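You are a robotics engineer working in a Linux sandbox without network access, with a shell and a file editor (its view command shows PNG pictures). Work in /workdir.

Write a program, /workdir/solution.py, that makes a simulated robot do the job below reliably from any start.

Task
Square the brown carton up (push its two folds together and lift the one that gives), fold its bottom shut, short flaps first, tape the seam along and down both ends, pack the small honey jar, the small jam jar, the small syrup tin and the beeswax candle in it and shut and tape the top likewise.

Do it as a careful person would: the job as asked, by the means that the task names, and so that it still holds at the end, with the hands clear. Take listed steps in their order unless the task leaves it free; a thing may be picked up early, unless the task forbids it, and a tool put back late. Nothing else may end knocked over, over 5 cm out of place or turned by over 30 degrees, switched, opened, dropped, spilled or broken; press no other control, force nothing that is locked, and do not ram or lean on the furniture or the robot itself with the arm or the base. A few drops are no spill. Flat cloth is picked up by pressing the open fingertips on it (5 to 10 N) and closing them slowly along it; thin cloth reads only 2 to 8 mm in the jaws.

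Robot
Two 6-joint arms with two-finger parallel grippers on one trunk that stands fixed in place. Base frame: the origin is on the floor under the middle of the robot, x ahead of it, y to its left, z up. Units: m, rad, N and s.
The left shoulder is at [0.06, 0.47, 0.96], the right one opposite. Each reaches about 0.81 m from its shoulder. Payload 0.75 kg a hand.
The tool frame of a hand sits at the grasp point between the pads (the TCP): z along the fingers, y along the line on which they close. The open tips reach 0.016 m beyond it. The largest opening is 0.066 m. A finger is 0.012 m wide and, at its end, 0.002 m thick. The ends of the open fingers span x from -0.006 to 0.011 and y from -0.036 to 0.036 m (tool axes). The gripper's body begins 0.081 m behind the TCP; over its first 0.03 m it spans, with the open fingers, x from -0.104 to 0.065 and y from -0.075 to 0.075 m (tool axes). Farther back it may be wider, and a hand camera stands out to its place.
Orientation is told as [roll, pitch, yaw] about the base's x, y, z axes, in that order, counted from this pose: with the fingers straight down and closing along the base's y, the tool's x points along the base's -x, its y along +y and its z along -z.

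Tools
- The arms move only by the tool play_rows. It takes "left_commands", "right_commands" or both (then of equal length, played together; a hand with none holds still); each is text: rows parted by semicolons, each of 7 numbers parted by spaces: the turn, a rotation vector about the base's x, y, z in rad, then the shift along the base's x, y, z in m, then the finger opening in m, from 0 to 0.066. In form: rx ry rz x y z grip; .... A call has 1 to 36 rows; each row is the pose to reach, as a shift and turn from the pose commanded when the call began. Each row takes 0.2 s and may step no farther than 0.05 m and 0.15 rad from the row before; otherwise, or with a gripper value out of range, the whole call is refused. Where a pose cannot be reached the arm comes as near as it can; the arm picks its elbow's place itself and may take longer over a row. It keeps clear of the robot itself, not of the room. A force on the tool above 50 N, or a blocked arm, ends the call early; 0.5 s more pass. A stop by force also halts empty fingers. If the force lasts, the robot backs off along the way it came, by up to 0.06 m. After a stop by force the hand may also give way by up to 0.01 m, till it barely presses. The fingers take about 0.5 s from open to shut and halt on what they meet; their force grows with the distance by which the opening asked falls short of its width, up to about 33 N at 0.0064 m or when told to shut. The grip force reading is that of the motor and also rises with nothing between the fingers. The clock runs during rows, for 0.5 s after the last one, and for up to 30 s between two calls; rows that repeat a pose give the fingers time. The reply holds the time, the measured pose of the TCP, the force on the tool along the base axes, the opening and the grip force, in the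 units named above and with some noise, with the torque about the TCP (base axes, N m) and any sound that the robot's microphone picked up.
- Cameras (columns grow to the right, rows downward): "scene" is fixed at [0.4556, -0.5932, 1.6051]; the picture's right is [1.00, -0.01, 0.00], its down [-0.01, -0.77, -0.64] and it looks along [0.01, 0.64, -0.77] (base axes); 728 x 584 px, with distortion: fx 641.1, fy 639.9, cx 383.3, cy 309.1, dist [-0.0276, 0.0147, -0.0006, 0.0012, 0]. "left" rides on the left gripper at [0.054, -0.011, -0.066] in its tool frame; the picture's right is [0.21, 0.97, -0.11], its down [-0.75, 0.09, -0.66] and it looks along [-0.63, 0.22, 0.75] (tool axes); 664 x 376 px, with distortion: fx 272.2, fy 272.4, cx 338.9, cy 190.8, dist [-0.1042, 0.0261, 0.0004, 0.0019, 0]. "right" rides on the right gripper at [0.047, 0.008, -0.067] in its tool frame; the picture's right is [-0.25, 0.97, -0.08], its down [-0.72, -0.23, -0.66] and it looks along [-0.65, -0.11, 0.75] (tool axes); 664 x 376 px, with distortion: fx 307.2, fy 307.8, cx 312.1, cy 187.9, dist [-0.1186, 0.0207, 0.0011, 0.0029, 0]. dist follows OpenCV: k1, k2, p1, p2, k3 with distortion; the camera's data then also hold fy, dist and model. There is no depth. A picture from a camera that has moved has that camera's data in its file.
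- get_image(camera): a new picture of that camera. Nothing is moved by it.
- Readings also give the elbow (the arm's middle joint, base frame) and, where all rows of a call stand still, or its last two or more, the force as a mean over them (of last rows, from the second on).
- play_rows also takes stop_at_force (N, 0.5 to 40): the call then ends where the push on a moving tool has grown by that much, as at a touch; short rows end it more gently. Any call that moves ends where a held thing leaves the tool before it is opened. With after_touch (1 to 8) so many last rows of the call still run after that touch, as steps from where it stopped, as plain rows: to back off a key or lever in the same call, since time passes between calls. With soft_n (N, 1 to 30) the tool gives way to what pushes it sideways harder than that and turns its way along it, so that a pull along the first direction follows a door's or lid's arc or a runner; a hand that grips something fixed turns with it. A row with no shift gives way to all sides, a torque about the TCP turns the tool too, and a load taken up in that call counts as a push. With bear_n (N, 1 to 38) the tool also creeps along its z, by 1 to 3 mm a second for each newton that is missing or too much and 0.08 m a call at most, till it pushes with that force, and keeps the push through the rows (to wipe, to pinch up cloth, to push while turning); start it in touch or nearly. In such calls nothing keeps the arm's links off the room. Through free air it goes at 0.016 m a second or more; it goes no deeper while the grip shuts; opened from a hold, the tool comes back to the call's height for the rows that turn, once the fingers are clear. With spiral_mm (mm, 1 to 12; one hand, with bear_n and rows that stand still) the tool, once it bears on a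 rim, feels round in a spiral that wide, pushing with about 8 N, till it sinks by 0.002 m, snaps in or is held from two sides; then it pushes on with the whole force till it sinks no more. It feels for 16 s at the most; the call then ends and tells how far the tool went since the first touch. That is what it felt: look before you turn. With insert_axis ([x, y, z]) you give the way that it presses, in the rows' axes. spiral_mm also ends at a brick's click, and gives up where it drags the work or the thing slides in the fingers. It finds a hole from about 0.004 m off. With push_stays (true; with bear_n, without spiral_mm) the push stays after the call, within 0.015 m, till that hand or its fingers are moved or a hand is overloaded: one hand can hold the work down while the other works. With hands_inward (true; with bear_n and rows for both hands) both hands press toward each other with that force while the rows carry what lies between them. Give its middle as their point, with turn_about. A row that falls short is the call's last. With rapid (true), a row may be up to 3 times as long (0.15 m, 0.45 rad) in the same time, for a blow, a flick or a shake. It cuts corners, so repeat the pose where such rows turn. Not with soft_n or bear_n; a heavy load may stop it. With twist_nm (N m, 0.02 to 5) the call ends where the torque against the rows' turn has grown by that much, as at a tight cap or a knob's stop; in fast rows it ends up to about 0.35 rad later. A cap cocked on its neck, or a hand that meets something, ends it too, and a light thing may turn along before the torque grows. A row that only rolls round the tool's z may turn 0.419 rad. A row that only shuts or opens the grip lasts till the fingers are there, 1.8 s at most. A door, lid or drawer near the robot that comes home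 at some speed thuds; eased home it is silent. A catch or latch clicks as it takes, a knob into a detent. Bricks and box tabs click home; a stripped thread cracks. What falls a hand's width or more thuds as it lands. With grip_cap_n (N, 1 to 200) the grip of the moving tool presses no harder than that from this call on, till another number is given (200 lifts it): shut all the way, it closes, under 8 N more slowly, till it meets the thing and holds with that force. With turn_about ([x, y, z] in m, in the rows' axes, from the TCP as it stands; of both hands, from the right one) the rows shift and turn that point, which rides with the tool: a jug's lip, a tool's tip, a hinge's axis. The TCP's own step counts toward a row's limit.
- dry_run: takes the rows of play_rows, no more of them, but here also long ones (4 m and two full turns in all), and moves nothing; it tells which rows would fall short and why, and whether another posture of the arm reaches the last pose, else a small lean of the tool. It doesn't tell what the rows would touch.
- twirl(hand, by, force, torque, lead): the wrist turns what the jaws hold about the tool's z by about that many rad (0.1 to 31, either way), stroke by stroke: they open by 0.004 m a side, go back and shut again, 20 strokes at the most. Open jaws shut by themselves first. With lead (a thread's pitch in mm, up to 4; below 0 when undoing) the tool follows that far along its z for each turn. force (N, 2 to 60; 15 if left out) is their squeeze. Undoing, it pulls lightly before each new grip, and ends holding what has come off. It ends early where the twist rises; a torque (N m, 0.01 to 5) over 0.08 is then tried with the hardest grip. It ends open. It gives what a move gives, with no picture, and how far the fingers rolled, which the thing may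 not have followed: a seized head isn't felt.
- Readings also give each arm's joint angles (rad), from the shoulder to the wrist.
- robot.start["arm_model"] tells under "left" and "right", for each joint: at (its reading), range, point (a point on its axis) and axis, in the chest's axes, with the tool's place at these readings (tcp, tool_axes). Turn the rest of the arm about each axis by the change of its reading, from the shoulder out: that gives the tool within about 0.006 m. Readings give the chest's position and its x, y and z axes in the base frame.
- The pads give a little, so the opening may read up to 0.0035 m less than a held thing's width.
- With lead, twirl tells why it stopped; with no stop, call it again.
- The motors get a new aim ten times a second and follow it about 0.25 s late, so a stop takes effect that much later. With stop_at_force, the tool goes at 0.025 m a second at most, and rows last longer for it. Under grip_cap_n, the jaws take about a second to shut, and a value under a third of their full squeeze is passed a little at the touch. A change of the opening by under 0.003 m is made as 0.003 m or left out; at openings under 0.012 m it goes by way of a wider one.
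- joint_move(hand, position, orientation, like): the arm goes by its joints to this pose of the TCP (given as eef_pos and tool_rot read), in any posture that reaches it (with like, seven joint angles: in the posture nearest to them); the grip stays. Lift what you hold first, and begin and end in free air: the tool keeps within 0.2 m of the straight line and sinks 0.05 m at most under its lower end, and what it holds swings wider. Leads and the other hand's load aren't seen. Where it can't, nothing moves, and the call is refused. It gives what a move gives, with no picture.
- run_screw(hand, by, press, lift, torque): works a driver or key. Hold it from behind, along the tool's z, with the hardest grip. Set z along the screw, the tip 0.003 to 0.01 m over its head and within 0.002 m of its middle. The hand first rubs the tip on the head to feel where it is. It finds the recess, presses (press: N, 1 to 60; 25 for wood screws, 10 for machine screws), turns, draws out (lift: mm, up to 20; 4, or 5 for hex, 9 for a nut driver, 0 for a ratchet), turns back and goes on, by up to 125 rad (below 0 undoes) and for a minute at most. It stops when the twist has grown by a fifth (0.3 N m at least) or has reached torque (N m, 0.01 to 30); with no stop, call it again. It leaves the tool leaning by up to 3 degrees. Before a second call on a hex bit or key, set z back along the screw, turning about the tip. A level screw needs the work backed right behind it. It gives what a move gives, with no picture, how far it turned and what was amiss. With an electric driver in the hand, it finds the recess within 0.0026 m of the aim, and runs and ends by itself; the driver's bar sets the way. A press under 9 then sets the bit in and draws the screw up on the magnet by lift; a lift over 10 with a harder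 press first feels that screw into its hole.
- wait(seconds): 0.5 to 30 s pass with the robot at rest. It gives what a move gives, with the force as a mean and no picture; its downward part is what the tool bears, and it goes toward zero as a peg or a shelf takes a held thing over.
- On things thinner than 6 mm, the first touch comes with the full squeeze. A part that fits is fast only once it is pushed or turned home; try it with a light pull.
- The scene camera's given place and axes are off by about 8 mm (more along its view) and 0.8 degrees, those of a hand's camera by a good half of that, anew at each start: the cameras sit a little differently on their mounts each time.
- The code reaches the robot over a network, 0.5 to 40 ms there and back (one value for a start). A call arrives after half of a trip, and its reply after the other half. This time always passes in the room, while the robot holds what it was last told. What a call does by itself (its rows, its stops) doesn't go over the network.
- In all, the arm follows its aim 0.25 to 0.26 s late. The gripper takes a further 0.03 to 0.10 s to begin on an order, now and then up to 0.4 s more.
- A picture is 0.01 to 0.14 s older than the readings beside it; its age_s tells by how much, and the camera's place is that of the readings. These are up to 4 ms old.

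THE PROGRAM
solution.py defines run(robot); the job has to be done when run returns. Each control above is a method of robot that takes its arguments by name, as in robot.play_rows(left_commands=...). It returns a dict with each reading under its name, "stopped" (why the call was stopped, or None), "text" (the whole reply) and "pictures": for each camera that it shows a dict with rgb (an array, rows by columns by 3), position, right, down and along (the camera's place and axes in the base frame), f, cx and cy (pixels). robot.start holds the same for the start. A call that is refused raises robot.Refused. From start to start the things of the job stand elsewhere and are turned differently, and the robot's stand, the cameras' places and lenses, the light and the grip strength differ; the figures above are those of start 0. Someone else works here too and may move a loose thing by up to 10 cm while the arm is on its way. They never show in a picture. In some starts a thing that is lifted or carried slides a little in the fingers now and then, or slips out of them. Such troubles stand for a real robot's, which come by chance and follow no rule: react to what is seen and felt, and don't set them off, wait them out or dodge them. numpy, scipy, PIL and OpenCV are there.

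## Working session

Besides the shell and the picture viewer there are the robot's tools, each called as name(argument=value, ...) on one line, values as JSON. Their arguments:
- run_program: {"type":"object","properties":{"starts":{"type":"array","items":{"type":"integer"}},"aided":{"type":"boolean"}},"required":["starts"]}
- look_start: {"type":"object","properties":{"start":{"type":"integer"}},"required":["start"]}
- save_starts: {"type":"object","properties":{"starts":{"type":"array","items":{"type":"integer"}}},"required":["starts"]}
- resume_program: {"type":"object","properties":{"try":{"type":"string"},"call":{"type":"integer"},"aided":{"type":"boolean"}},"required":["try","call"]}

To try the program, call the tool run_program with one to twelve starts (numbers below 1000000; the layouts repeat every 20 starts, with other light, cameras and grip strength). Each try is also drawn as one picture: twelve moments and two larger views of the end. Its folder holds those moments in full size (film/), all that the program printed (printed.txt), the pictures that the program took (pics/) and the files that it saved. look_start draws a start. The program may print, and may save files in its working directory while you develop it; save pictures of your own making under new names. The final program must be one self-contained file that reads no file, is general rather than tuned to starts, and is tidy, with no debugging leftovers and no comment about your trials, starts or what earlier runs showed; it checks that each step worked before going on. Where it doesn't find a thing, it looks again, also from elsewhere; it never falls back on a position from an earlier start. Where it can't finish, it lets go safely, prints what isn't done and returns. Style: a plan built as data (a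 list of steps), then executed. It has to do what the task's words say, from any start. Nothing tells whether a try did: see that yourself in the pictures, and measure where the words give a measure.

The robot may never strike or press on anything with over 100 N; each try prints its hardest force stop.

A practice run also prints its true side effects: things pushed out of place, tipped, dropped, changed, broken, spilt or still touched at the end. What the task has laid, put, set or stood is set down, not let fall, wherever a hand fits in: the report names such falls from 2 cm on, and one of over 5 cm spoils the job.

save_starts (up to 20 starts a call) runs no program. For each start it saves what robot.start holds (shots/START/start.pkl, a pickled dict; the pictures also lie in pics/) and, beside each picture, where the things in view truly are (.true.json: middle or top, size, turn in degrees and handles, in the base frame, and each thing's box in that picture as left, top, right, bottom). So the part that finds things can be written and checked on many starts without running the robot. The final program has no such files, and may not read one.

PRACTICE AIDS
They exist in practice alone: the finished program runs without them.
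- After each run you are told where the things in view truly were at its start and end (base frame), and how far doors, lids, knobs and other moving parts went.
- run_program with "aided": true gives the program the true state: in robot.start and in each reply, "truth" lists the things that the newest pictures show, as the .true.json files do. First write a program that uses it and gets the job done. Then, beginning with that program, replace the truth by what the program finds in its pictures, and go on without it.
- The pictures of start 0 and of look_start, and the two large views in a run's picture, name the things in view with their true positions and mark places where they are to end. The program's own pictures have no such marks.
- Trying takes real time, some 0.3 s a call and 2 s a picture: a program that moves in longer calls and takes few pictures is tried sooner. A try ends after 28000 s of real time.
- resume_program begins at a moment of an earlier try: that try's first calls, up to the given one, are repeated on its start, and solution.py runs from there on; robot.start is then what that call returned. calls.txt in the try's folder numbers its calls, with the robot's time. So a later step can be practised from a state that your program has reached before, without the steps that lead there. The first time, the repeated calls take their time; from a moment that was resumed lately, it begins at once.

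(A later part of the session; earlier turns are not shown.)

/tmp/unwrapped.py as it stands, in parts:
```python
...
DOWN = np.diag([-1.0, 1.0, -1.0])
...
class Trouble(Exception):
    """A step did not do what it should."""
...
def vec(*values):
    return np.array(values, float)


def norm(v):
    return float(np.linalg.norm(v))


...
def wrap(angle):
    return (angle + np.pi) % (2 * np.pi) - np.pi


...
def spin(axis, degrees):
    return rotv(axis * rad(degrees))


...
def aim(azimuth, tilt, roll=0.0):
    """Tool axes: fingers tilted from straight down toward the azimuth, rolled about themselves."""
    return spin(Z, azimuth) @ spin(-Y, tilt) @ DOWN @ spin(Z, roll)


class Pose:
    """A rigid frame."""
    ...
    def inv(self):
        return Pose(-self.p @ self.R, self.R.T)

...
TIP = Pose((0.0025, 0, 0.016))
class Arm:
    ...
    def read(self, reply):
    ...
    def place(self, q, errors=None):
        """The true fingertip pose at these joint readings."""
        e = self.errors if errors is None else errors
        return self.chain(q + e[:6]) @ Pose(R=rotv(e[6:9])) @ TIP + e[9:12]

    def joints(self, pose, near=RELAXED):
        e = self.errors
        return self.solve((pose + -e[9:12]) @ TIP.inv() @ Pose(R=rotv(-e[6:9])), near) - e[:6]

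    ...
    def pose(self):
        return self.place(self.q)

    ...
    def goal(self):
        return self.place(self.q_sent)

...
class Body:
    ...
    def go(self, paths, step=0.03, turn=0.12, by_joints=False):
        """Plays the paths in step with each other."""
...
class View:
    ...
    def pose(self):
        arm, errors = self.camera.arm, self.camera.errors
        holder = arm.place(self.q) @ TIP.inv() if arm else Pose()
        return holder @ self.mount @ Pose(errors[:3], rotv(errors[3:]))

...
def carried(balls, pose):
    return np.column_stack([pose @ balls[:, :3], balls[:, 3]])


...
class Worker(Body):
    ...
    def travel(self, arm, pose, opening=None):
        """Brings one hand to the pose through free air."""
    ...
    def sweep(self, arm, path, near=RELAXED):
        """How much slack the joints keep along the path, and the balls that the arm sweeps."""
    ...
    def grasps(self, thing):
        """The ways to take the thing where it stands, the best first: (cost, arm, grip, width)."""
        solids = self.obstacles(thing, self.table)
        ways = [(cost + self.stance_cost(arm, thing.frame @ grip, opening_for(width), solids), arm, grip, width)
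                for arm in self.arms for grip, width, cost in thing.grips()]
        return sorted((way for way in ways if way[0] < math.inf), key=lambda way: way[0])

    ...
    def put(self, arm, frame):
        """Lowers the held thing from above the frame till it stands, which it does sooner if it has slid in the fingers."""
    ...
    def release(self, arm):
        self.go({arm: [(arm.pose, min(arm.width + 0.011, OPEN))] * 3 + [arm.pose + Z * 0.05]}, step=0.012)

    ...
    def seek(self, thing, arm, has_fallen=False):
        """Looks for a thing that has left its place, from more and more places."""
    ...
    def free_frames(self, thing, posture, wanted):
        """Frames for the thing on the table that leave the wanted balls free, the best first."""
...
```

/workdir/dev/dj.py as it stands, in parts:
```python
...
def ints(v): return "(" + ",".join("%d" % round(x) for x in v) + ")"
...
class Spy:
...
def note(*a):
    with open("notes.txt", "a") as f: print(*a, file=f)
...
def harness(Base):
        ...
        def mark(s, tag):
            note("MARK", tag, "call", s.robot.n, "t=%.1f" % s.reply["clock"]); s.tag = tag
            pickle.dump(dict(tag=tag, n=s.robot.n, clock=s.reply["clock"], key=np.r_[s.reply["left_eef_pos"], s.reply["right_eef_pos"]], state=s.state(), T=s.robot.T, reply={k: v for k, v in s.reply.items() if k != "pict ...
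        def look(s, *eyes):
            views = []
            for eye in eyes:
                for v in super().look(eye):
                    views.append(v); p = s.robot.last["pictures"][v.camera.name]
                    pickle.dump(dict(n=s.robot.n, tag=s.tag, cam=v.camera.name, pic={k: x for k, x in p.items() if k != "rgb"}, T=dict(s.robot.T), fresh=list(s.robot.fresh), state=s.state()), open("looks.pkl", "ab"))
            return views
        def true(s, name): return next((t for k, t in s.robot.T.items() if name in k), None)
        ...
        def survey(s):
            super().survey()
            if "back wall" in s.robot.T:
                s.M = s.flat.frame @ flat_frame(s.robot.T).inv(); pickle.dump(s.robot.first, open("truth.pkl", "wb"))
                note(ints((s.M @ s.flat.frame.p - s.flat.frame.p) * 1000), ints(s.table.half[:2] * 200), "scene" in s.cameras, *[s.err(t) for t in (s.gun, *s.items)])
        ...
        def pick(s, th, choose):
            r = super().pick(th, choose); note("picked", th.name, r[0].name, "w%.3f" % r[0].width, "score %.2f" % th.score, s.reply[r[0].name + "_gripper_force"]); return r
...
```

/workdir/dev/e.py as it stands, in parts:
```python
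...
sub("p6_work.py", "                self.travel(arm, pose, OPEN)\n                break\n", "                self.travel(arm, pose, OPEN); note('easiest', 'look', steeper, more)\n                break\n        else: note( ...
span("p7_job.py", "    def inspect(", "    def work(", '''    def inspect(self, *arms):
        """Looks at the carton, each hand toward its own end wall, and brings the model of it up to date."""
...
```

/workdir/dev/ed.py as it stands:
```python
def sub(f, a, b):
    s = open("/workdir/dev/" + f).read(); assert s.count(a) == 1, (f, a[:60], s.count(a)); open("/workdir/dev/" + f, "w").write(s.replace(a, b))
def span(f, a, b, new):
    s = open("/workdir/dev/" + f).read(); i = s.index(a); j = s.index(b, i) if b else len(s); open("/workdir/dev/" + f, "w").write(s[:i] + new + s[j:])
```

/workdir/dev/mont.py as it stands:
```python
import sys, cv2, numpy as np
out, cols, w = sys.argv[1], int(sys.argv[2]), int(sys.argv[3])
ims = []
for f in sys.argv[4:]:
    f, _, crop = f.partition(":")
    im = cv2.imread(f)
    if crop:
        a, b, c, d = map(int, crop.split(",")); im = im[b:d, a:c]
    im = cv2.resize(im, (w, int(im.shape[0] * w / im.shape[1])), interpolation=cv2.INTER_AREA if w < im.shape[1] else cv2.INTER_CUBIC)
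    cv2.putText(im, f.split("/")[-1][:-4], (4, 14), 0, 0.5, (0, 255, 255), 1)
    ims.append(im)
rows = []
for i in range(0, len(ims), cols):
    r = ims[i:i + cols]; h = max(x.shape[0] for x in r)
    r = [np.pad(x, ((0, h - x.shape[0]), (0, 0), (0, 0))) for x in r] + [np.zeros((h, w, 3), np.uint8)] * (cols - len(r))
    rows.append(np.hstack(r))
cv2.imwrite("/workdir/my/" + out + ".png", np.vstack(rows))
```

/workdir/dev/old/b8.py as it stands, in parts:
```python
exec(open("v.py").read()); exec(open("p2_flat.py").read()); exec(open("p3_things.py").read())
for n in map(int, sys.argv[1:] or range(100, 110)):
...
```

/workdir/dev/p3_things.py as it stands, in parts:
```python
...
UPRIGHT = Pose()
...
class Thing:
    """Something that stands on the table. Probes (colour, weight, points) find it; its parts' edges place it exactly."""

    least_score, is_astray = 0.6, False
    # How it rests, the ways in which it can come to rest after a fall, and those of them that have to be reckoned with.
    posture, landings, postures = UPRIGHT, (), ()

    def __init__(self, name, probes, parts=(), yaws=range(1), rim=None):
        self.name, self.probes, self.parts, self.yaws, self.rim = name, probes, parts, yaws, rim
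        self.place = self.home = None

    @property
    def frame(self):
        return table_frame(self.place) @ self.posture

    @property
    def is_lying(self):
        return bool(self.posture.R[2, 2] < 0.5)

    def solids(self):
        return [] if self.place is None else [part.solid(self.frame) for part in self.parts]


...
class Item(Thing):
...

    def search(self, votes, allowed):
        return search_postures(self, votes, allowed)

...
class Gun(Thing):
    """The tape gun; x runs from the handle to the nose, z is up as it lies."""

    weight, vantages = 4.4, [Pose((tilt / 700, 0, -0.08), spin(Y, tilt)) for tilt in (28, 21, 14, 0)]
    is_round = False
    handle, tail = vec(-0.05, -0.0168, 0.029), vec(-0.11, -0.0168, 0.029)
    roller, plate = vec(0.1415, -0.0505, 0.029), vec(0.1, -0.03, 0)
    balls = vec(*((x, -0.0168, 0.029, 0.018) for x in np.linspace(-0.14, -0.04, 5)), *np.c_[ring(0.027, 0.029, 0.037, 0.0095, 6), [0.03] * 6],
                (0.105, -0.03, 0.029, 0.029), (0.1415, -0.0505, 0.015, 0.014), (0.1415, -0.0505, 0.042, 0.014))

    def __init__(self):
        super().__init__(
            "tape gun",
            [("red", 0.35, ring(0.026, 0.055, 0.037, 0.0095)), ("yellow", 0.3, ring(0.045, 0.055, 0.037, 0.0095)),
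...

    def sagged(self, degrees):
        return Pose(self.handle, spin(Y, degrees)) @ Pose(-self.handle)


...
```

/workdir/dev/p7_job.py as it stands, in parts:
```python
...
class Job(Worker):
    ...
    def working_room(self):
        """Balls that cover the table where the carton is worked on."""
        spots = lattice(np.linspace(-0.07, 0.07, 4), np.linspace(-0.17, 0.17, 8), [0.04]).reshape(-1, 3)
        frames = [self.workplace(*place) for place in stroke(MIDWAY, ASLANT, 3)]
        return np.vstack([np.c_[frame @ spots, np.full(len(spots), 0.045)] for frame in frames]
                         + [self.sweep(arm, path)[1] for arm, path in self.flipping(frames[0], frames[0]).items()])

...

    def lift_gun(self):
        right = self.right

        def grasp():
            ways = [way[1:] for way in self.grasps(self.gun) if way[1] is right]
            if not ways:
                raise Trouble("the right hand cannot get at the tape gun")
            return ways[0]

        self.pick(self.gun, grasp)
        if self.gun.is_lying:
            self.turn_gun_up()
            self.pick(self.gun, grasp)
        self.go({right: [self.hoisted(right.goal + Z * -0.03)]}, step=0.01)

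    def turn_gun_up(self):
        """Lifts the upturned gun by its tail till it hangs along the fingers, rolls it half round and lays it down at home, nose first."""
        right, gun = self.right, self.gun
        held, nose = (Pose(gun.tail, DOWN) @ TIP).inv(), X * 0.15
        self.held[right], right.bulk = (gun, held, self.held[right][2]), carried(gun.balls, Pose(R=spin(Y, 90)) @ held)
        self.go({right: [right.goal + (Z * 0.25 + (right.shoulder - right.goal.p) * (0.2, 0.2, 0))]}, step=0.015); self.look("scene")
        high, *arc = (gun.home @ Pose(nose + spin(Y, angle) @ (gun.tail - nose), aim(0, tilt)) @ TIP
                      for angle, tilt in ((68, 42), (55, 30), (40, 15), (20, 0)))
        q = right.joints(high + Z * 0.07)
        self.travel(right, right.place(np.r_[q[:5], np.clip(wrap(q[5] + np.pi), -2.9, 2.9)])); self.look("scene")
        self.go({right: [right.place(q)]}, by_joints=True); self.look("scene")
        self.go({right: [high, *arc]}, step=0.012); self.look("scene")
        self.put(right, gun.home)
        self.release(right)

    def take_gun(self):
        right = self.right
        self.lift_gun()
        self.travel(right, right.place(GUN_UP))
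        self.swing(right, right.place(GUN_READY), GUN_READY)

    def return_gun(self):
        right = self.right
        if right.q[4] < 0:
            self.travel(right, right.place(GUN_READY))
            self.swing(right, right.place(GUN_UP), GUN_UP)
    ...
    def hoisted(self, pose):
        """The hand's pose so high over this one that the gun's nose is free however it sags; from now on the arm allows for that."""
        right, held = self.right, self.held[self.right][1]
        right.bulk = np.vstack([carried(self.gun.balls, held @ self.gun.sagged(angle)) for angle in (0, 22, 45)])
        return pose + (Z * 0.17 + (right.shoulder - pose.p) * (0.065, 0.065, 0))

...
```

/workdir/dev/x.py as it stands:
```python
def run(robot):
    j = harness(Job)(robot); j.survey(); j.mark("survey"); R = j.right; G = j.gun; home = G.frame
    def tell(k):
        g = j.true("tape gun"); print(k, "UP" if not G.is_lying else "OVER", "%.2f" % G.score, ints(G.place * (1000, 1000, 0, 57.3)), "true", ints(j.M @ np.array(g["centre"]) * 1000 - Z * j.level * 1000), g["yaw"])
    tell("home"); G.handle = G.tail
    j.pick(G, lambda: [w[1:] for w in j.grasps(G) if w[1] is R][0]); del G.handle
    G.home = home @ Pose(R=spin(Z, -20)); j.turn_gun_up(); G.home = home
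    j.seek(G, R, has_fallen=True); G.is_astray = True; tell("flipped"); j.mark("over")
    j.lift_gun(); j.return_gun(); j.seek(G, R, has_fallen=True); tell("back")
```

run_program(starts=[18,15], aided=true)

```text
start 18: the program crashed; ended at 133 s after 88 calls; force stops 0; side effects: none; picture: runs/149_start18/film.png
truly, at the start (base frame, m): brown carton middle [0.432, 0.033, 0.738], turned -85.0 degrees; small honey jar middle [0.64, 0.285, 0.771], turned -42.0 degrees; brown carton inside top [0.388, 0.029, 0.825], turned -85.0 degrees; small jam jar middle [0.405, -0.379, 0.768], turned -94.0 degrees; small syrup tin middle [0.581, -0.296, 0.772], turned 60.0 degrees; beeswax candle middle [0.412, 0.337, 0.765], turned 126.0 degrees; brown carton back bottom flap middle [0.354, -0.145, 0.748], turned to 0.0 degrees (shut 90.0, open 0.0); brown carton left bottom flap middle [0.339, 0.06, 0.745], turned to 0.0 degrees (shut 90.0, open 0.0); brown carton back wall middle [0.448, -0.136, 0.748], turned to 178.0 degrees (shut 90.0, open 0.0); brown carton front bottom flap middle [0.339, 0.024, 0.738], turned to 0.0 degrees (shut 90.0, open 0.0); brown carton left wall middle [0.429, 0.068, 0.745], turned to 2.0 degrees (shut 90.0, open 0.0); brown carton back top flap middle [0.541, -0.128, 0.748], turned to 0.0 degrees (shut 90.0, open 0.0); brown carton left top flap middle [0.519, 0.076, 0.745], turned to 0.0 degrees (shut 90.0, open 0.0); brown carton front top flap middle [0.526, 0.041, 0.738], turned to 0.0 degrees (shut 90.0, open 0.0)
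truly, at the end (base frame, m): brown carton middle [0.432, 0.033, 0.738], turned -85.0 degrees; small honey jar middle [0.64, 0.285, 0.771], turned -42.0 degrees; brown carton inside top [0.388, 0.029, 0.825], turned -85.0 degrees; small jam jar middle [0.405, -0.379, 0.768], turned -94.0 degrees; small syrup tin middle [0.581, -0.296, 0.772], turned 60.0 degrees; beeswax candle middle [0.412, 0.337, 0.765], turned 126.0 degrees; red tape gun middle [0.582, -0.508, 0.764], turned 28.0 degrees; brown carton back top flap middle [0.541, -0.128, 0.748], turned to 0.0 degrees (shut 90.0, open 0.0); brown carton back wall middle [0.448, -0.136, 0.748], turned to 178.0 degrees (shut 90.0, open 0.0); apple middle [0.673, -0.79, 0.735], turned 102.0 degrees; brown carton back bottom flap middle [0.354, -0.145, 0.748], turned to 0.0 degrees (shut 90.0, open 0.0); apple middle [0.766, -0.782, 0.738], turned 102.0 degrees
truly, parts that move: brown carton back bottom flap turns from 90 (shut) to 0 (open) degrees: 0 at the start, 0 to 0 on the way, 0 at the end; brown carton left bottom flap turns from 90 (shut) to 0 (open) degrees: 0 at the start, 0 to 0 on the way, 0 at the end; brown carton back wall turns from 90 (shut) to 0 (open) degrees: 178 at the start, 178 to 178 on the way, 178 at the end; brown carton front bottom flap turns from 90 (shut) to 0 (open) degrees: 0 at the start, 0 to 0 on the way, 0 at the end; brown carton left wall turns from 90 (shut) to 0 (open) degrees: 2 at the start, 2 to 2 on the way, 2 at the end; brown carton back top flap turns from 90 (shut) to 0 (open) degrees: 0 at the start, 0 to 0 on the way, 0 at the end; brown carton left top flap turns from 90 (shut) to 0 (open) degrees: 0 at the start, 0 to 0 on the way, 0 at the end; brown carton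 front top flap turns from 90 (shut) to 0 (open) degrees: 0 at the start, 0 to 0 on the way, 0 at the end
home UP 0.91 (577,-483,0,47) true (577,-482,30) 47.0
Traceback (most recent call last):
  File "solution.py", line 2530, in run
    j.seek(G, R, has_fallen=True); G.is_astray = True; tell("flipped"); j.mark("over")
    ~~~~~~^^^^^^^^^^^^^^^^^^^^^^^
  File "solution.py", line 1545, in seek
    if count and self.find_again(thing, views, 0.06 + 0.04 * count) and (not thing.postures or self.examine(thing, arm)):
                                                                                               ~~~~~~~~~~~~^^^^^^^^^^^^
  File "solution.py", line 1556, in examine
    item.postures = [item.posture] * int(item.is_lying); note("examined", rep(item))
                                                                          ~~~^^^^^^
  File "solution.py", line 2514, in rep
    F=FOUND[1:]; out="patch %.2f n%d"%(FOUND[0], len(SIGHTS) if F else 0)
                                       ~~~~~^^^
IndexError: list index out of range

start 15: the program crashed; ended at 136 s after 89 calls; force stops 0; side effects: none; picture: runs/149_start15/film.png
truly, at the start (base frame, m): small honey jar middle [0.365, -0.369, 0.765], turned -106.0 degrees; brown carton inside top [0.402, -0.012, 0.82], turned -98.0 degrees; small jam jar middle [0.65, 0.203, 0.762], turned -90.0 degrees; small syrup tin middle [0.668, -0.295, 0.767], turned -20.0 degrees; beeswax candle middle [0.511, 0.196, 0.761], turned -111.0 degrees; brown carton left bottom flap middle [0.362, 0.03, 0.74], turned to 0.0 degrees (shut 90.0, open 0.0); brown carton front bottom flap middle [0.353, -0.004, 0.733], turned to 0.0 degrees (shut 90.0, open 0.0); brown carton left wall middle [0.451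, 0.016, 0.74], turned to 2.0 degrees (shut 90.0, open 0.0); brown carton back bottom flap middle [0.328, -0.173, 0.743], turned to 0.0 degrees (shut 90.0, open 0.0); brown carton left top flap middle [0.54, 0.003, 0.74], turned to 0.0 degrees (shut 90.0, open 0.0); brown carton right bottom flap middle [0.327, -0.208, 0.736], turned to -0.0 degrees (shut 90.0, open 0.0); brown carton front top flap middle [0.539, -0.032, 0.733], turned to 0.0 degrees (shut 90.0, open 0.0); brown carton back wall middle [0.421, -0.186, 0.743], turned to 178.0 degrees (shut 90.0, open 0.0); brown carton right wall middle [0.416, -0.221, 0.736], turned to 2.0 degrees (shut 90.0, open 0.0); brown carton back top flap middle [0.514, -0.2, 0.743], turned to 0.0 degrees (shut 90.0, open 0.0); brown carton right top flap middle [0.505, -0.234, 0.736], turned to -0.0 degrees (shut 90.0, open 0.0)
truly, at the end (base frame, m): brown carton middle [0.446, -0.018, 0.733], turned -98.0 degrees; small honey jar middle [0.365, -0.369, 0.765], turned -106.0 degrees; brown carton inside top [0.402, -0.012, 0.82], turned -98.0 degrees; small jam jar middle [0.65, 0.203, 0.762], turned -90.0 degrees; small syrup tin middle [0.668, -0.295, 0.767], turned -20.0 degrees; beeswax candle middle [0.511, 0.196, 0.761], turned -111.0 degrees; red tape gun middle [0.565, -0.537, 0.759], turned -60.0 degrees; brown carton right top flap middle [0.505, -0.234, 0.736], turned to -0.0 degrees (shut 90.0, open 0.0); brown carton back top flap middle [0.514, -0.2, 0.743], turned to 0.0 degrees (shut 90.0, open 0.0); brown carton right wall middle [0.416, -0.221, 0.736], turned to 2.0 degrees (shut 90.0, open 0.0); brown carton back wall middle [0.421, -0.186, 0.743], turned to 178.0 degrees (shut 90.0, open 0.0); brown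 carton right bottom flap middle [0.327, -0.208, 0.736], turned to -0.0 degrees (shut 90.0, open 0.0); apple middle [0.5, -0.84, 0.727], turned 89.0 degrees; brown carton back bottom flap middle [0.328, -0.173, 0.743], turned to 0.0 degrees (shut 90.0, open 0.0); apple middle [0.594, -0.855, 0.729], turned 88.0 degrees; apple middle [0.681, -0.854, 0.724], turned 23.0 degrees
truly, parts that move: brown carton left bottom flap turns from 90 (shut) to 0 (open) degrees: 0 at the start, 0 to 0 on the way, 0 at the end; brown carton front bottom flap turns from 90 (shut) to 0 (open) degrees: 0 at the start, 0 to 0 on the way, 0 at the end; brown carton left wall turns from 90 (shut) to 0 (open) degrees: 2 at the start, 2 to 2 on the way, 2 at the end; brown carton back bottom flap turns from 90 (shut) to 0 (open) degrees: 0 at the start, 0 to 0 on the way, 0 at the end; brown carton left top flap turns from 90 (shut) to 0 (open) degrees: 0 at the start, 0 to 0 on the way, 0 at the end; brown carton right bottom flap turns from 90 (shut) to 0 (open) degrees: -0 at the start, -0 to -0 on the way, -0 at the end; brown carton front top flap turns from 90 (shut) to 0 (open) degrees: 0 at the start, 0 to 0 on the way, 0 at the end; brown carton back wall turns from 90 (shut) to 0 (open) degrees: 178 at the start, 178 to 178 on the way, 178 at the end
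home UP 0.94 (598,-529,0,320) true (598,-529,28) -40.0
Traceback (most recent call last):
  File "solution.py", line 2530, in run
    j.seek(G, R, has_fallen=True); G.is_astray = True; tell("flipped"); j.mark("over")
    ~~~~~~^^^^^^^^^^^^^^^^^^^^^^^
  File "solution.py", line 1545, in seek
    if count and self.find_again(thing, views, 0.06 + 0.04 * count) and (not thing.postures or self.examine(thing, arm)):
                                                                                               ~~~~~~~~~~~~^^^^^^^^^^^^
  File "solution.py", line 1556, in examine
    item.postures = [item.posture] * int(item.is_lying); note("examined", rep(item))
                                                                          ~~~^^^^^^
  File "solution.py", line 2514, in rep
    F=FOUND[1:]; out="patch %.2f n%d"%(FOUND[0], len(SIGHTS) if F else 0)
                                       ~~~~~^^^
IndexError: list index out of range
```

```bash
cd /workdir/dev; sed -i 's/; note("examined", rep(item))//' p6_work.py; grep -h "again\|put" ../runs/149_*/notes.txt; python3 mont.py a 6 300 $(ls ../runs/149_start18/pics/*_scene.png | tail -6 | sed 's/$/:280,0,640,280/') $(ls ../runs/149_start18/pics/*_right.png | tail -3)  $(ls ../runs/149_start15/pics/*_right.png | tail -3); ./mkx x.py
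```

```text
again 2 True ta1.00/0(1,1,0)
put tape gun (1,3,13)
again 3 True ta1.00/0(1,-1,2)
again 4 True ta1.00/0(0,-1,0)
again 2 True ta0.81/0(1,0,1)
put tape gun (-1,-2,19)
again 3 True ta0.95/0(-1,-1,-2)
again 4 True ta1.00/0(2,0,-3)
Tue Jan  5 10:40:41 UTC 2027
```

View /workdir/my/a.png

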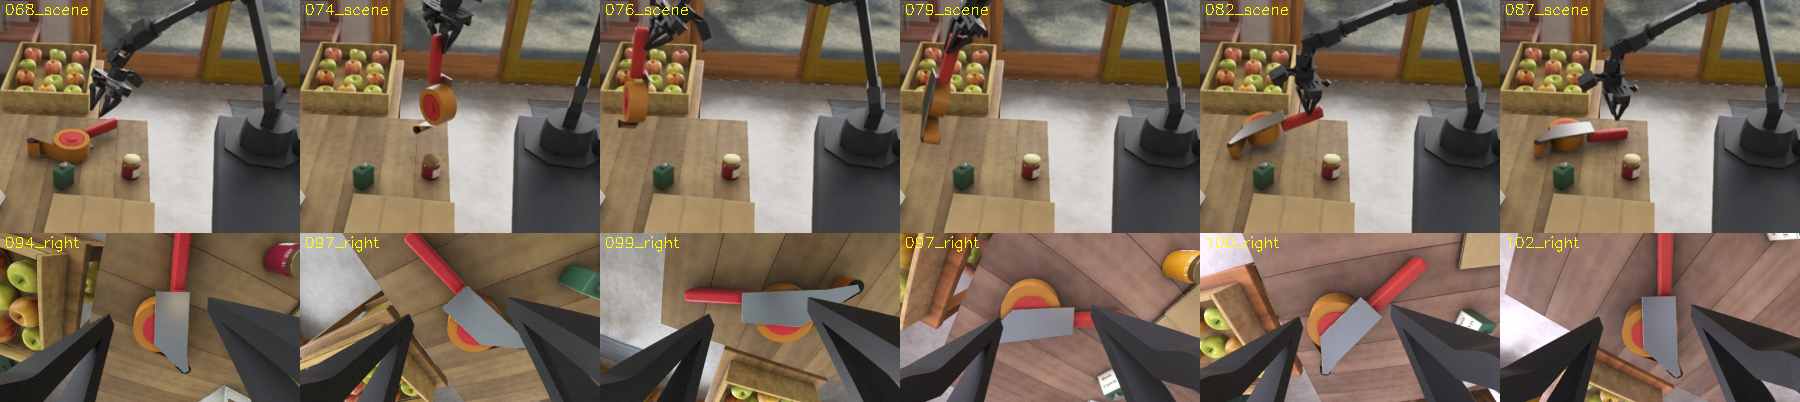

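```bash
cd /workdir/dev; cat > e1.py <<'E'
from ed import *
sub("p3_things.py","vec(-0.11, -0.0168, 0.029)","vec(-0.09, -0.0168, 0.029)")
sub("p7_job.py","@ TIP).inv(), X * 0.15","@ TIP).inv(), X * 0.175")
sub("p7_job.py","""        self.held[right], right.bulk = (gun, held, self.held[right][2]), carried(gun.balls, Pose(R=spin(Y, 90)) @ held)
""","""        self.held[right] = gun, held, self.held[right][2]
        right.bulk, right.load = carried(gun.balls, Pose(R=spin(Y, 90)) @ held), (gun.weight, np.zeros(3))
""")
s=open("p7_job.py").read(); print(s.count('; self.look("scene")')); open("p7_job.py","w").write(s.replace('; self.look("scene")',''))
E
PYTHONPATH=. python3 e1.py; sed -n '/def turn_gun_up/,/def take_gun/p' p7_job.py; ./mkx x.py
```

```text
4
    def turn_gun_up(self):
        """Lifts the upturned gun by its tail till it hangs along the fingers, rolls it half round and lays it down at home, nose first."""
        right, gun = self.right, self.gun
        held, nose = (Pose(gun.tail, DOWN) @ TIP).inv(), X * 0.175
        self.held[right] = gun, held, self.held[right][2]
        right.bulk, right.load = carried(gun.balls, Pose(R=spin(Y, 90)) @ held), (gun.weight, np.zeros(3))
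        self.go({right: [right.goal + (Z * 0.25 + (right.shoulder - right.goal.p) * (0.2, 0.2, 0))]}, step=0.015)
        high, *arc = (gun.home @ Pose(nose + spin(Y, angle) @ (gun.tail - nose), aim(0, tilt)) @ TIP
                      for angle, tilt in ((68, 42), (55, 30), (40, 15), (20, 0)))
        q = right.joints(high + Z * 0.07)
        self.travel(right, right.place(np.r_[q[:5], np.clip(wrap(q[5] + np.pi), -2.9, 2.9)]))
        self.go({right: [right.place(q)]}, by_joints=True)
        self.go({right: [high, *arc]}, step=0.012)
        self.put(right, gun.home)
        self.release(right)

    def take_gun(self):
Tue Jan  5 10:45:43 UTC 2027
```

run_program(starts=[125,12,1], aided=true)

```text
start 125: the program crashed; ended at 151 s after 91 calls; force stops 1, the hardest at 59 N; side effects: none; picture: runs/150_start125/film.png
truly, at the start (base frame, m): brown carton middle [0.454, -0.031, 0.742], turned -104.0 degrees; small honey jar middle [0.495, -0.432, 0.774], turned 9.0 degrees; brown carton inside top [0.411, -0.02, 0.829], turned -104.0 degrees; small jam jar middle [0.394, 0.175, 0.771], turned 138.0 degrees; small syrup tin middle [0.572, 0.195, 0.776], turned -62.0 degrees; beeswax candle middle [0.269, -0.387, 0.77], turned 114.0 degrees; brown carton back bottom flap middle [0.321, -0.173, 0.752], turned to 0.0 degrees (shut 90.0, open 0.0); brown carton left bottom flap middle [0.375, 0.025, 0.749], turned to 0.0 degrees (shut 90.0, open 0.0); brown carton back wall middle [0.412, -0.196, 0.752], turned to 178.0 degrees (shut 90.0, open 0.0); brown carton front bottom flap middle [0.363, -0.008, 0.742], turned to 0.0 degrees (shut 90.0, open 0.0); brown carton left wall middle [0.463, 0.003, 0.749], turned to 2.0 degrees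 (shut 90.0, open 0.0); brown carton back top flap middle [0.503, -0.219, 0.752], turned to 0.0 degrees (shut 90.0, open 0.0); brown carton left top flap middle [0.55, -0.019, 0.749], turned to 0.0 degrees (shut 90.0, open 0.0); brown carton front top flap middle [0.545, -0.054, 0.742], turned to 0.0 degrees (shut 90.0, open 0.0); red tape gun middle [0.395, -0.54, 0.769], turned -36.0 degrees; carton leaflet middle [0.754, -0.194, 0.873], turned -99.0 degrees
truly, at the end (base frame, m): brown carton middle [0.454, -0.031, 0.742], turned -104.0 degrees; small honey jar middle [0.495, -0.432, 0.774], turned 9.0 degrees; small jam jar middle [0.394, 0.175, 0.771], turned 138.0 degrees; small syrup tin middle [0.572, 0.195, 0.776], turned -62.0 degrees; beeswax candle middle [0.269, -0.387, 0.77], turned 114.0 degrees; red tape gun middle [0.373, -0.557, 0.768], turned -56.0 degrees; brown carton back wall middle [0.412, -0.196, 0.752], turned to 178.0 degrees (shut 90.0, open 0.0); brown carton back top flap middle [0.503, -0.219, 0.752], turned to 0.0 degrees (shut 90.0, open 0.0); brown carton back bottom flap middle [0.321, -0.173, 0.752], turned to 0.0 degrees (shut 90.0, open 0.0); apple middle [0.389, -0.897, 0.739], turned 89.0 degrees; apple middle [0.478, -0.915, 0.741], turned 87.0 degrees
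truly, parts that move: brown carton back bottom flap turns from 90 (shut) to 0 (open) degrees: 0 at the start, 0 to 0 on the way, 0 at the end; brown carton left bottom flap turns from 90 (shut) to 0 (open) degrees: 0 at the start, 0 to 0 on the way, 0 at the end; brown carton back wall turns from 90 (shut) to 0 (open) degrees: 178 at the start, 178 to 178 on the way, 178 at the end; brown carton front bottom flap turns from 90 (shut) to 0 (open) degrees: 0 at the start, 0 to 0 on the way, 0 at the end; brown carton left wall turns from 90 (shut) to 0 (open) degrees: 2 at the start, 2 to 2 on the way, 2 at the end; brown carton back top flap turns from 90 (shut) to 0 (open) degrees: 0 at the start, 0 to 0 on the way, 0 at the end; brown carton left top flap turns from 90 (shut) to 0 (open) degrees: 0 at the start, 0 to 0 on the way, 0 at the end; brown carton front top flap turns from 90 (shut) to 0 (open) degrees: 0 at the start, 0 to 0 on the way, 0 at the end
home UP 0.94 (394,-537,0,325) true (395,-537,28) -36.0
flipped OVER 0.88 (371,-558,0,305) true (372,-556,26) -55.0
Traceback (most recent call last):
  File "solution.py", line 2532, in run
    j.lift_gun(); j.return_gun(); j.seek(G, R, has_fallen=True); tell("back")
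    ~~~~~~~~~~^^
  File "solution.py", line 1986, in lift_gun
    self.pick(self.gun, grasp)
    ~~~~~~~~~^^^^^^^^^^^^^^^^^
  File "solution.py", line 2493, in pick
    r = super().pick(th, choose); note("picked", th.name, r[0].name, "w%.3f" % r[0].width, "score %.2f" % th.score, s.reply[r[0].name + "_gripper_force"]); return r
  File "solution.py", line 1478, in pick
    self.go({arm: [backed(arm.goal, -0.05)] * 2 + [0.0] * 4}, step=0.015)
    ~~~~~~~^^^^^^^^^^^^^^^^^^^^^^^^^^^^^^^^^^^^^^^^^^^^^^^^^^^^^^^^^^^^^^
  File "solution.py", line 240, in go
    self.play(rows)
    ~~~~~~~~~^^^^^^
  File "solution.py", line 278, in play
    self.take(self.robot.play_rows(**commands))
    ~~~~~~~~~^^^^^^^^^^^^^^^^^^^^^^^^^^^^^^^^^^
  File "solution.py", line 2450, in take
    try: super().take(r)
         ~~~~~~~~~~~~^^^
  File "solution.py", line 1288, in take
    super().take(reply)
    ~~~~~~~~~~~~^^^^^^^
  File "solution.py", line 297, in take
    raise Trouble(f"the move was {reply['stopped']}")
<run_path>.Trouble: the move was stopped in row 5 (right hand): the force on the tool passed its limit at 59 N (the readings are from after the stop); the commanded pose is now the measured one

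start 12: the program crashed; ended at 172 s after 95 calls; force stops 1, the hardest at 50 N; side effects: gift tape gun is still touched; picture: runs/150_start12/film.png
truly, at the start (base frame, m): brown carton middle [0.47, -0.013, 0.735], turned -87.0 degrees; small honey jar middle [0.598, 0.182, 0.767], turned -10.0 degrees; brown carton inside top [0.426, -0.016, 0.822], turned -87.0 degrees; small jam jar middle [0.678, -0.378, 0.764], turned 4.0 degrees; small syrup tin middle [0.472, -0.345, 0.769], turned -77.0 degrees; beeswax candle middle [0.684, 0.157, 0.763], turned -61.0 degrees; brown carton left bottom flap middle [0.378, 0.016, 0.742], turned to 0.0 degrees (shut 90.0, open 0.0); brown carton left wall middle [0.468, 0.022, 0.742], turned to 2.0 degrees (shut 90.0, open 0.0); brown carton front bottom flap middle [0.377, -0.019, 0.735], turned to 0.0 degrees (shut 90.0, open 0.0); brown carton left top flap middle [0.558, 0.027, 0.742], turned to 0.0 degrees (shut 90.0, open 0.0); brown carton front top flap middle [0.564, -0.008, 0.735], turned to 0.0 degrees (shut 90.0, open 0.0); brown carton back bottom flap middle [0.387, -0.189, 0.745], turned to 0.0 degrees (shut 90.0, open 0.0); brown carton back wall middle [0.48, -0.183, 0.745], turned to 178.0 degrees (shut 90.0, open 0.0); brown carton back top flap middle [0.574, -0.177, 0.745], turned to 0.0 degrees (shut 90.0, open 0.0)
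truly, at the end (base frame, m): brown carton middle [0.47, -0.013, 0.735], turned -87.0 degrees; small honey jar middle [0.598, 0.182, 0.767], turned -10.0 degrees; brown carton inside top [0.426, -0.016, 0.822], turned -87.0 degrees; small jam jar middle [0.673, -0.357, 0.764], turned -6.0 degrees; small syrup tin middle [0.472, -0.345, 0.769], turned -77.0 degrees; beeswax candle middle [0.684, 0.157, 0.763], turned -61.0 degrees; red tape gun middle [0.706, -0.424, 0.857], turned 59.0 degrees; brown carton right top flap middle [0.572, -0.213, 0.738], turned to -0.0 degrees (shut 90.0, open 0.0); brown carton back top flap middle [0.574, -0.177, 0.745], turned to 0.0 degrees (shut 90.0, open 0.0); brown carton back wall middle [0.48, -0.183, 0.745], turned to 178.0 degrees (shut 90.0, open 0.0); carton leaflet middle [0.887, -0.147, 0.866], turned -108.0 degrees; apple middle [0.585, -0.837, 0.732], turned 93.0 degrees; apple middle [0.676, -0.85, 0.735], turned 91.0 degrees; apple middle [0.757, -0.841, 0.728], turned 27.0 degrees; brown carton back bottom flap middle [0.387, -0.189, 0.745], turned to 0.0 degrees (shut 90.0, open 0.0)
truly, parts that move: brown carton left bottom flap turns from 90 (shut) to 0 (open) degrees: 0 at the start, 0 to 0 on the way, 0 at the end; brown carton left wall turns from 90 (shut) to 0 (open) degrees: 2 at the start, 2 to 2 on the way, 2 at the end; brown carton front bottom flap turns from 90 (shut) to 0 (open) degrees: 0 at the start, 0 to 0 on the way, 0 at the end; brown carton left top flap turns from 90 (shut) to 0 (open) degrees: 0 at the start, 0 to 0 on the way, 0 at the end; brown carton front top flap turns from 90 (shut) to 0 (open) degrees: 0 at the start, 0 to 0 on the way, 0 at the end; brown carton back bottom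 flap turns from 90 (shut) to 0 (open) degrees: 0 at the start, 0 to 0 on the way, 0 at the end; brown carton back wall turns from 90 (shut) to 0 (open) degrees: 178 at the start, 178 to 178 on the way, 178 at the end; brown carton back top flap turns from 90 (shut) to 0 (open) degrees: 0 at the start, 0 to 0 on the way, 0 at the end
home UP 0.90 (597,-525,0,55) true (598,-525,28) 54.0
flipped OVER 1.00 (612,-557,0,33) true (613,-557,28) 35.0
Traceback (most recent call last):
  File "solution.py", line 2532, in run
    j.lift_gun(); j.return_gun(); j.seek(G, R, has_fallen=True); tell("back")
    ~~~~~~~~~~^^
  File "solution.py", line 1988, in lift_gun
    self.turn_gun_up()
    ~~~~~~~~~~~~~~~~^^
  File "solution.py", line 2004, in turn_gun_up
    self.go({right: [high, *arc]}, step=0.012)
    ~~~~~~~^^^^^^^^^^^^^^^^^^^^^^^^^^^^^^^^^^^
  File "solution.py", line 240, in go
    self.play(rows)
    ~~~~~~~~~^^^^^^
  File "solution.py", line 278, in play
    self.take(self.robot.play_rows(**commands))
    ~~~~~~~~~^^^^^^^^^^^^^^^^^^^^^^^^^^^^^^^^^^
  File "solution.py", line 2450, in take
    try: super().take(r)
         ~~~~~~~~~~~~^^^
  File "solution.py", line 1288, in take
    super().take(reply)
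    ~~~~~~~~~~~~^^^^^^^
  File "solution.py", line 297, in take
    raise Trouble(f"the move was {reply['stopped']}")
<run_path>.Trouble: the move was stopped in row 11 (right hand): the force on the tool passed its limit at 50 N (the readings are from after the stop); the commanded pose is now the measured one

start 1: the program crashed; ended at 173 s after 99 calls; force stops 1, the hardest at 54 N; side effects: gift tape gun is still touched; picture: runs/150_start1/film.png
truly, at the start (base frame, m): brown carton middle [0.487, 0.015, 0.733], turned -91.0 degrees; small honey jar middle [0.301, -0.303, 0.765], turned -161.0 degrees; brown carton inside top [0.443, 0.015, 0.819], turned -91.0 degrees; small jam jar middle [0.469, 0.223, 0.762], turned 89.0 degrees; small syrup tin middle [0.363, 0.241, 0.766], turned 18.0 degrees; beeswax candle middle [0.487, -0.315, 0.76], turned 67.0 degrees; brown carton left bottom flap middle [0.398, 0.051, 0.74], turned to 0.0 degrees (shut 90.0, open 0.0); brown carton front bottom flap middle [0.394, 0.016, 0.733], turned to 0.0 degrees (shut 90.0, open 0.0); brown carton left wall middle [0.488, 0.05, 0.74], turned to 2.0 degrees (shut 90.0, open 0.0); brown carton back bottom flap middle [0.391, -0.154, 0.742], turned to 0.0 degrees (shut 90.0, open 0.0); brown carton back wall middle [0.485, -0.155, 0.742], turned to 178.0 degrees (shut 90.0, open 0.0); brown carton left top flap middle [0.578, 0.049, 0.74], turned to 0.0 degrees (shut 90.0, open 0.0); brown carton front top flap middle [0.581, 0.014, 0.733], turned to 0.0 degrees (shut 90.0, open 0.0)
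truly, at the end (base frame, m): brown carton middle [0.487, 0.015, 0.733], turned -91.0 degrees; brown carton inside top [0.443, 0.015, 0.819], turned -91.0 degrees; small jam jar middle [0.469, 0.223, 0.762], turned 89.0 degrees; small syrup tin middle [0.363, 0.241, 0.766], turned 18.0 degrees; beeswax candle middle [0.487, -0.315, 0.76], turned 67.0 degrees; red tape gun middle [0.527, -0.504, 0.875], turned -39.0 degrees; apple middle [0.482, -0.81, 0.729], turned 94.0 degrees; apple middle [0.574, -0.817, 0.732], turned 92.0 degrees; brown carton back wall middle [0.485, -0.155, 0.742], turned to 178.0 degrees (shut 90.0, open 0.0); brown carton back top flap middle [0.579, -0.156, 0.742], turned to 0.0 degrees (shut 90.0, open 0.0); apple middle [0.656, -0.808, 0.725], turned 28.0 degrees; brown carton back bottom flap middle [0.391, -0.154, 0.742], turned to 0.0 degrees (shut 90.0, open 0.0)
truly, parts that move: brown carton left bottom flap turns from 90 (shut) to 0 (open) degrees: 0 at the start, 0 to 0 on the way, 0 at the end; brown carton front bottom flap turns from 90 (shut) to 0 (open) degrees: 0 at the start, 0 to 0 on the way, 0 at the end; brown carton left wall turns from 90 (shut) to 0 (open) degrees: 2 at the start, 2 to 2 on the way, 2 at the end; brown carton back bottom flap turns from 90 (shut) to 0 (open) degrees: 0 at the start, 0 to 0 on the way, 0 at the end; brown carton back wall turns from 90 (shut) to 0 (open) degrees: 178 at the start, 178 to 178 on the way, 178 at the end; brown carton left top flap turns from 90 (shut) to 0 (open) degrees: 0 at the start, 0 to 0 on the way, 0 at the end; brown carton front top flap turns from 90 (shut) to 0 (open) degrees: 0 at the start, 0 to 0 on the way, 0 at the end; brown carton right bottom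 flap turns from 90 (shut) to 0 (open) degrees: -0 at the start, -0 to -0 on the way, -0 at the end
home UP 0.91 (514,-491,0,333) true (517,-491,28) -28.0
flipped OVER 0.81 (490,-506,0,313) true (494,-502,26) -48.0
Traceback (most recent call last):
  File "solution.py", line 2532, in run
    j.lift_gun(); j.return_gun(); j.seek(G, R, has_fallen=True); tell("back")
    ~~~~~~~~~~^^
  File "solution.py", line 1988, in lift_gun
    self.turn_gun_up()
    ~~~~~~~~~~~~~~~~^^
  File "solution.py", line 2004, in turn_gun_up
    self.go({right: [high, *arc]}, step=0.012)
    ~~~~~~~^^^^^^^^^^^^^^^^^^^^^^^^^^^^^^^^^^^
  File "solution.py", line 240, in go
    self.play(rows)
    ~~~~~~~~~^^^^^^
  File "solution.py", line 278, in play
    self.take(self.robot.play_rows(**commands))
    ~~~~~~~~~^^^^^^^^^^^^^^^^^^^^^^^^^^^^^^^^^^
  File "solution.py", line 2450, in take
    try: super().take(r)
         ~~~~~~~~~~~~^^^
  File "solution.py", line 1288, in take
    super().take(reply)
    ~~~~~~~~~~~~^^^^^^^
  File "solution.py", line 297, in take
    raise Trouble(f"the move was {reply['stopped']}")
<run_path>.Trouble: the move was stopped in row 25 (right hand): the force on the tool passed its limit at 54 N (the readings are from after the stop); the commanded pose is now the measured one
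```

```bash
cd /workdir/dev; for s in 125 12 1; do grep "^R" ../runs/150_start$s/trace.txt | tail -4; tail -3 ../runs/150_start$s/notes.txt | cut -c1-100; done; ls ../runs/150_start1/film; python3 mont.py a 4 450 $(ls ../runs/150_start125/pics/*_right.png | tail -1) ../runs/150_start125/film/11_* ../runs/150_start12/film/11_* ../runs/150_start1/film/11_*
```

```text
R 85 (340,-498,929) (1,0,0) q(-16,-12,211,5,121,86) (0,0,0,0,0,0) F(-8,0,-2) w0.0659/0
R 87 (358,-509,835) (0,0,-1) q(20,0,249,-88,60,-129) (0,1,0,0,0,0) F(0,0,4) w0.0438/0
R 90 (338,-489,805) (1,-1,-1) q(-6,11,235,-4,68,37) (0,0,0,0,0,0) F(-7,1,1) w0.0438/0
R 91 (338,-489,755) (7,1,25) q(-6,28,237,-4,50,37) (0,-9,0,1,5,-1) F(2,1,-1) w0.0438/0
MARK over call 86 t=138.0
again 2 True ta0.75/0(-155,-51,20)
TEXT 91 stopped in row 5 (right hand): the force on the tool passed its limit at 59 N (the readings 
R 92 (678,-441,1049) (-28,-18,5) q(-17,75,58,66,144,200) (-1,-10,12,-9,3,-51) F(-14,2,-8) w0.0217/32
R 93 (678,-441,1049) (1,1,4) q(-17,75,58,66,144,200) (0,-1,1,1,-2,-1) F(-7,1,-4) w0.0217/32
R 94 (676,-444,1046) (3,3,-8) q(-17,75,58,66,144,-114) (0,1,1,1,-1,0) F(-12,2,-9) w0.0217/32
R 95 (573,-589,834) (85,124,83) q(-22,72,118,1,123,-124) (4,4,-24,60,3,-6) F(-15,3,-5) w0.0217/32
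again 2 True ta0.78/0(-167,-57,16)
picked tape gun right w0.022 score 0.78 26.8
TEXT 95 stopped in row 11 (right hand): the force on the tool passed its limit at 50 N (the readings
R 96 (372,-430,1021) (0,0,0) q(16,-15,182,-6,150,-221) (0,0,0,0,0,0) F(2,1,-9) w0.0217/33
R 97 (609,-559,1047) (0,-2,1) q(-3,21,148,-47,83,-249) (0,0,0,-1,-1,1) F(-11,1,-7) w0.0217/34
R 98 (605,-557,1044) (3,-3,3) q(-3,21,148,-47,83,65) (0,0,-1,-1,0,0) F(-9,0,-6) w0.0217/33
R 99 (447,-475,833) (52,-25,103) q(1,31,190,-7,95,50) (0,-18,-9,-15,-2,-1) F(0,0,2) w0.0225/33
again 2 True ta0.68/0(4,4,-1)
picked tape gun right w0.022 score 0.68 32.5
TEXT 99 stopped in row 25 (right hand): the force on the tool passed its limit at 54 N (the readings
00_0s.png
01_9s.png
02_21s.png
03_38s.png
04_56s.png
05_94s.png
06_107s.png
07_119s.png
08_133s.png
09_149s.png
10_159s.png
11_173s.png
```

View /workdir/my/a.png

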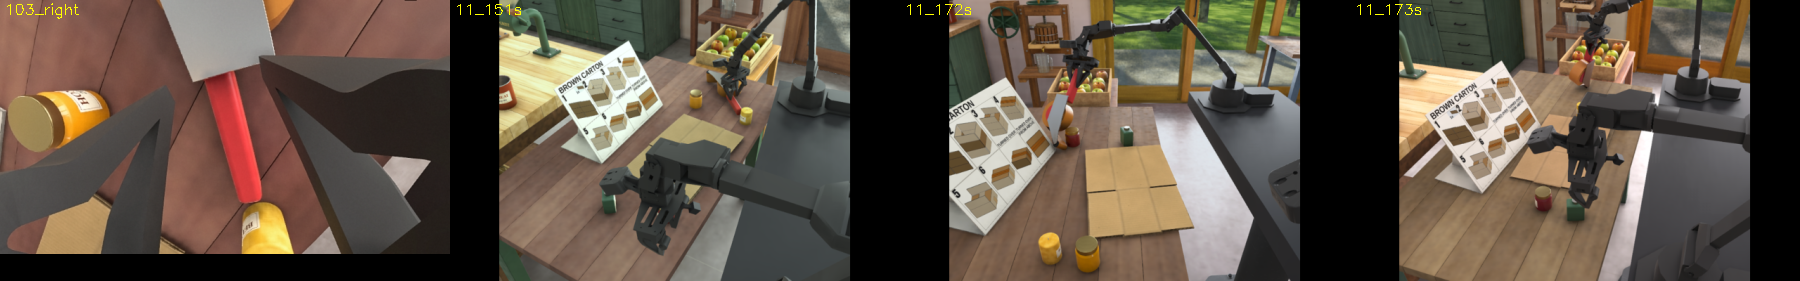

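```bash
cd /workdir/dev; cat > e1.py <<'E'
from ed import *
sub("p3_things.py","""    weight, vantages = 4.4, [Pose((tilt / 700, 0, -0.08), spin(Y, tilt)) for tilt in (28, 21, 14, 0)]
    is_round = False
""","""    weight, is_round = 4.4, False
""")
sub("p3_things.py","""    def search(self, votes, allowed):
        return max(((""","""    @property
    def vantages(self):
        return [Pose((tilt / 700 + 0.08 * self.is_lying, 0, -0.08), spin(Y, tilt)) for tilt in (28, 21, 14, 0)]

    def search(self, votes, allowed):
        return max(((""")
sub("p3_things.py","""    def sagged(self, degrees):""",'''    def laying(self, frame, height):
        """The hand's way down from this height that lays the hanging gun at the frame. It trails the nose, which would jam if pushed."""
        return [frame @ Pose(self.tail + vec(0.32 * (1 - math.sin(angle)), 0, (height - self.tail[2]) * math.cos(angle)), aim(0, tilt)) @ TIP
                for angle, tilt in zip(np.radians((0, 15, 30, 50, 70)), (30, 25, 20, 10, 0))]

    def sagged(self, degrees):''')
span("p7_job.py","    def lift_gun(self):","    def take_gun(self):",'''    def lift_gun(self):
        right, gun = self.right, self.gun

        def grasp():
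            ways = [way[1:] for way in self.grasps(gun) if way[1] is right]
            if not ways:
                raise Trouble("the right hand cannot get at the tape gun")
            return *ways[0], gun.is_lying and self.laying_place()

        *_, frame = self.pick(gun, grasp)
        if frame:
            self.turn_gun_up(frame)
            self.pick(gun, grasp)
        self.go({right: [self.hoisted(right.goal + Z * -0.03)]}, step=0.01)

    def laying_place(self):
        for frame in self.free_frames(self.gun, UPRIGHT, self.working_room()[:1]):
            path = self.gun.laying(frame, 0.3)
            if norm((path[0].p - self.right.shoulder)[:2]) < 0.6 and self.sweep(self.right, path)[0] > 0.2:
                return frame
        raise Trouble("there is no room to turn the tape gun over")

    def turn_gun_up(self, frame):
        """Lifts the upturned gun by its tail till it hangs, rolls it half round, stands it on its nose and lays it down at the frame."""
        right, gun = self.right, self.gun
        held = (Pose(gun.tail, DOWN) @ TIP).inv()
        self.held[right] = gun, held, self.held[right][2]
        right.bulk, right.load = carried(gun.balls, Pose(R=spin(Y, 90)) @ held), (gun.weight, np.zeros(3))
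        self.go({right: [right.goal + (Z * 0.25 + (right.shoulder - right.goal.p) * (0.2, 0.2, 0))]}, step=0.015)
        q = right.joints(gun.laying(frame, 0.3)[0])
        self.travel(right, right.place(np.r_[q[:5], np.clip(wrap(q[5] + np.pi), -2.9, 2.9)]))
        self.go({right: [right.place(q)]}, by_joints=True)
        for height in np.arange(0.27, 0.22, -0.005):
            self.go({right: gun.laying(frame, height)[:1]}, step=0.005)
            if right.pose.p[2] > right.goal.p[2] + 0.005:
                break
        self.go({right: gun.laying(frame, height + 0.005)}, step=0.012); note("laid from", height)
        self.put(right, frame)
        gun.is_astray = True
        self.release(right)

''')
E
PYTHONPATH=. python3 e1.py
cat > x.py <<'E'
def run(robot):
  j = harness(Job)(robot); j.survey(); j.mark("survey"); R = j.right; G = j.gun; home = G.frame
  def tell(k):
        g = j.true("tape gun"); print(k, "UP" if not G.is_lying else "OVER", "%.2f" % G.score, ints(G.place * (1000, 1000, 0, 57.3)), "true", ints(j.M @ np.array(g["centre"]) * 1000 - Z * j.level * 1000), g["yaw"])
  try:
    tell("home"); G.handle = G.tail; frame = j.laying_place()
    j.pick(G, lambda: [w[1:] for w in j.grasps(G) if w[1] is R][0]); del G.handle
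    j.turn_gun_up(frame)
    j.seek(G, R, has_fallen=True); G.is_astray = True; tell("flipped"); j.mark("over")
    j.lift_gun(); j.return_gun(); j.seek(G, R, has_fallen=True); tell("back")
  except Trouble as e: print("TROUBLE", [f.name for f in traceback.extract_tb(e.__traceback__)][1:], e)
E
./mkx x.py
```

```text
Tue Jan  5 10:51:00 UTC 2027
```

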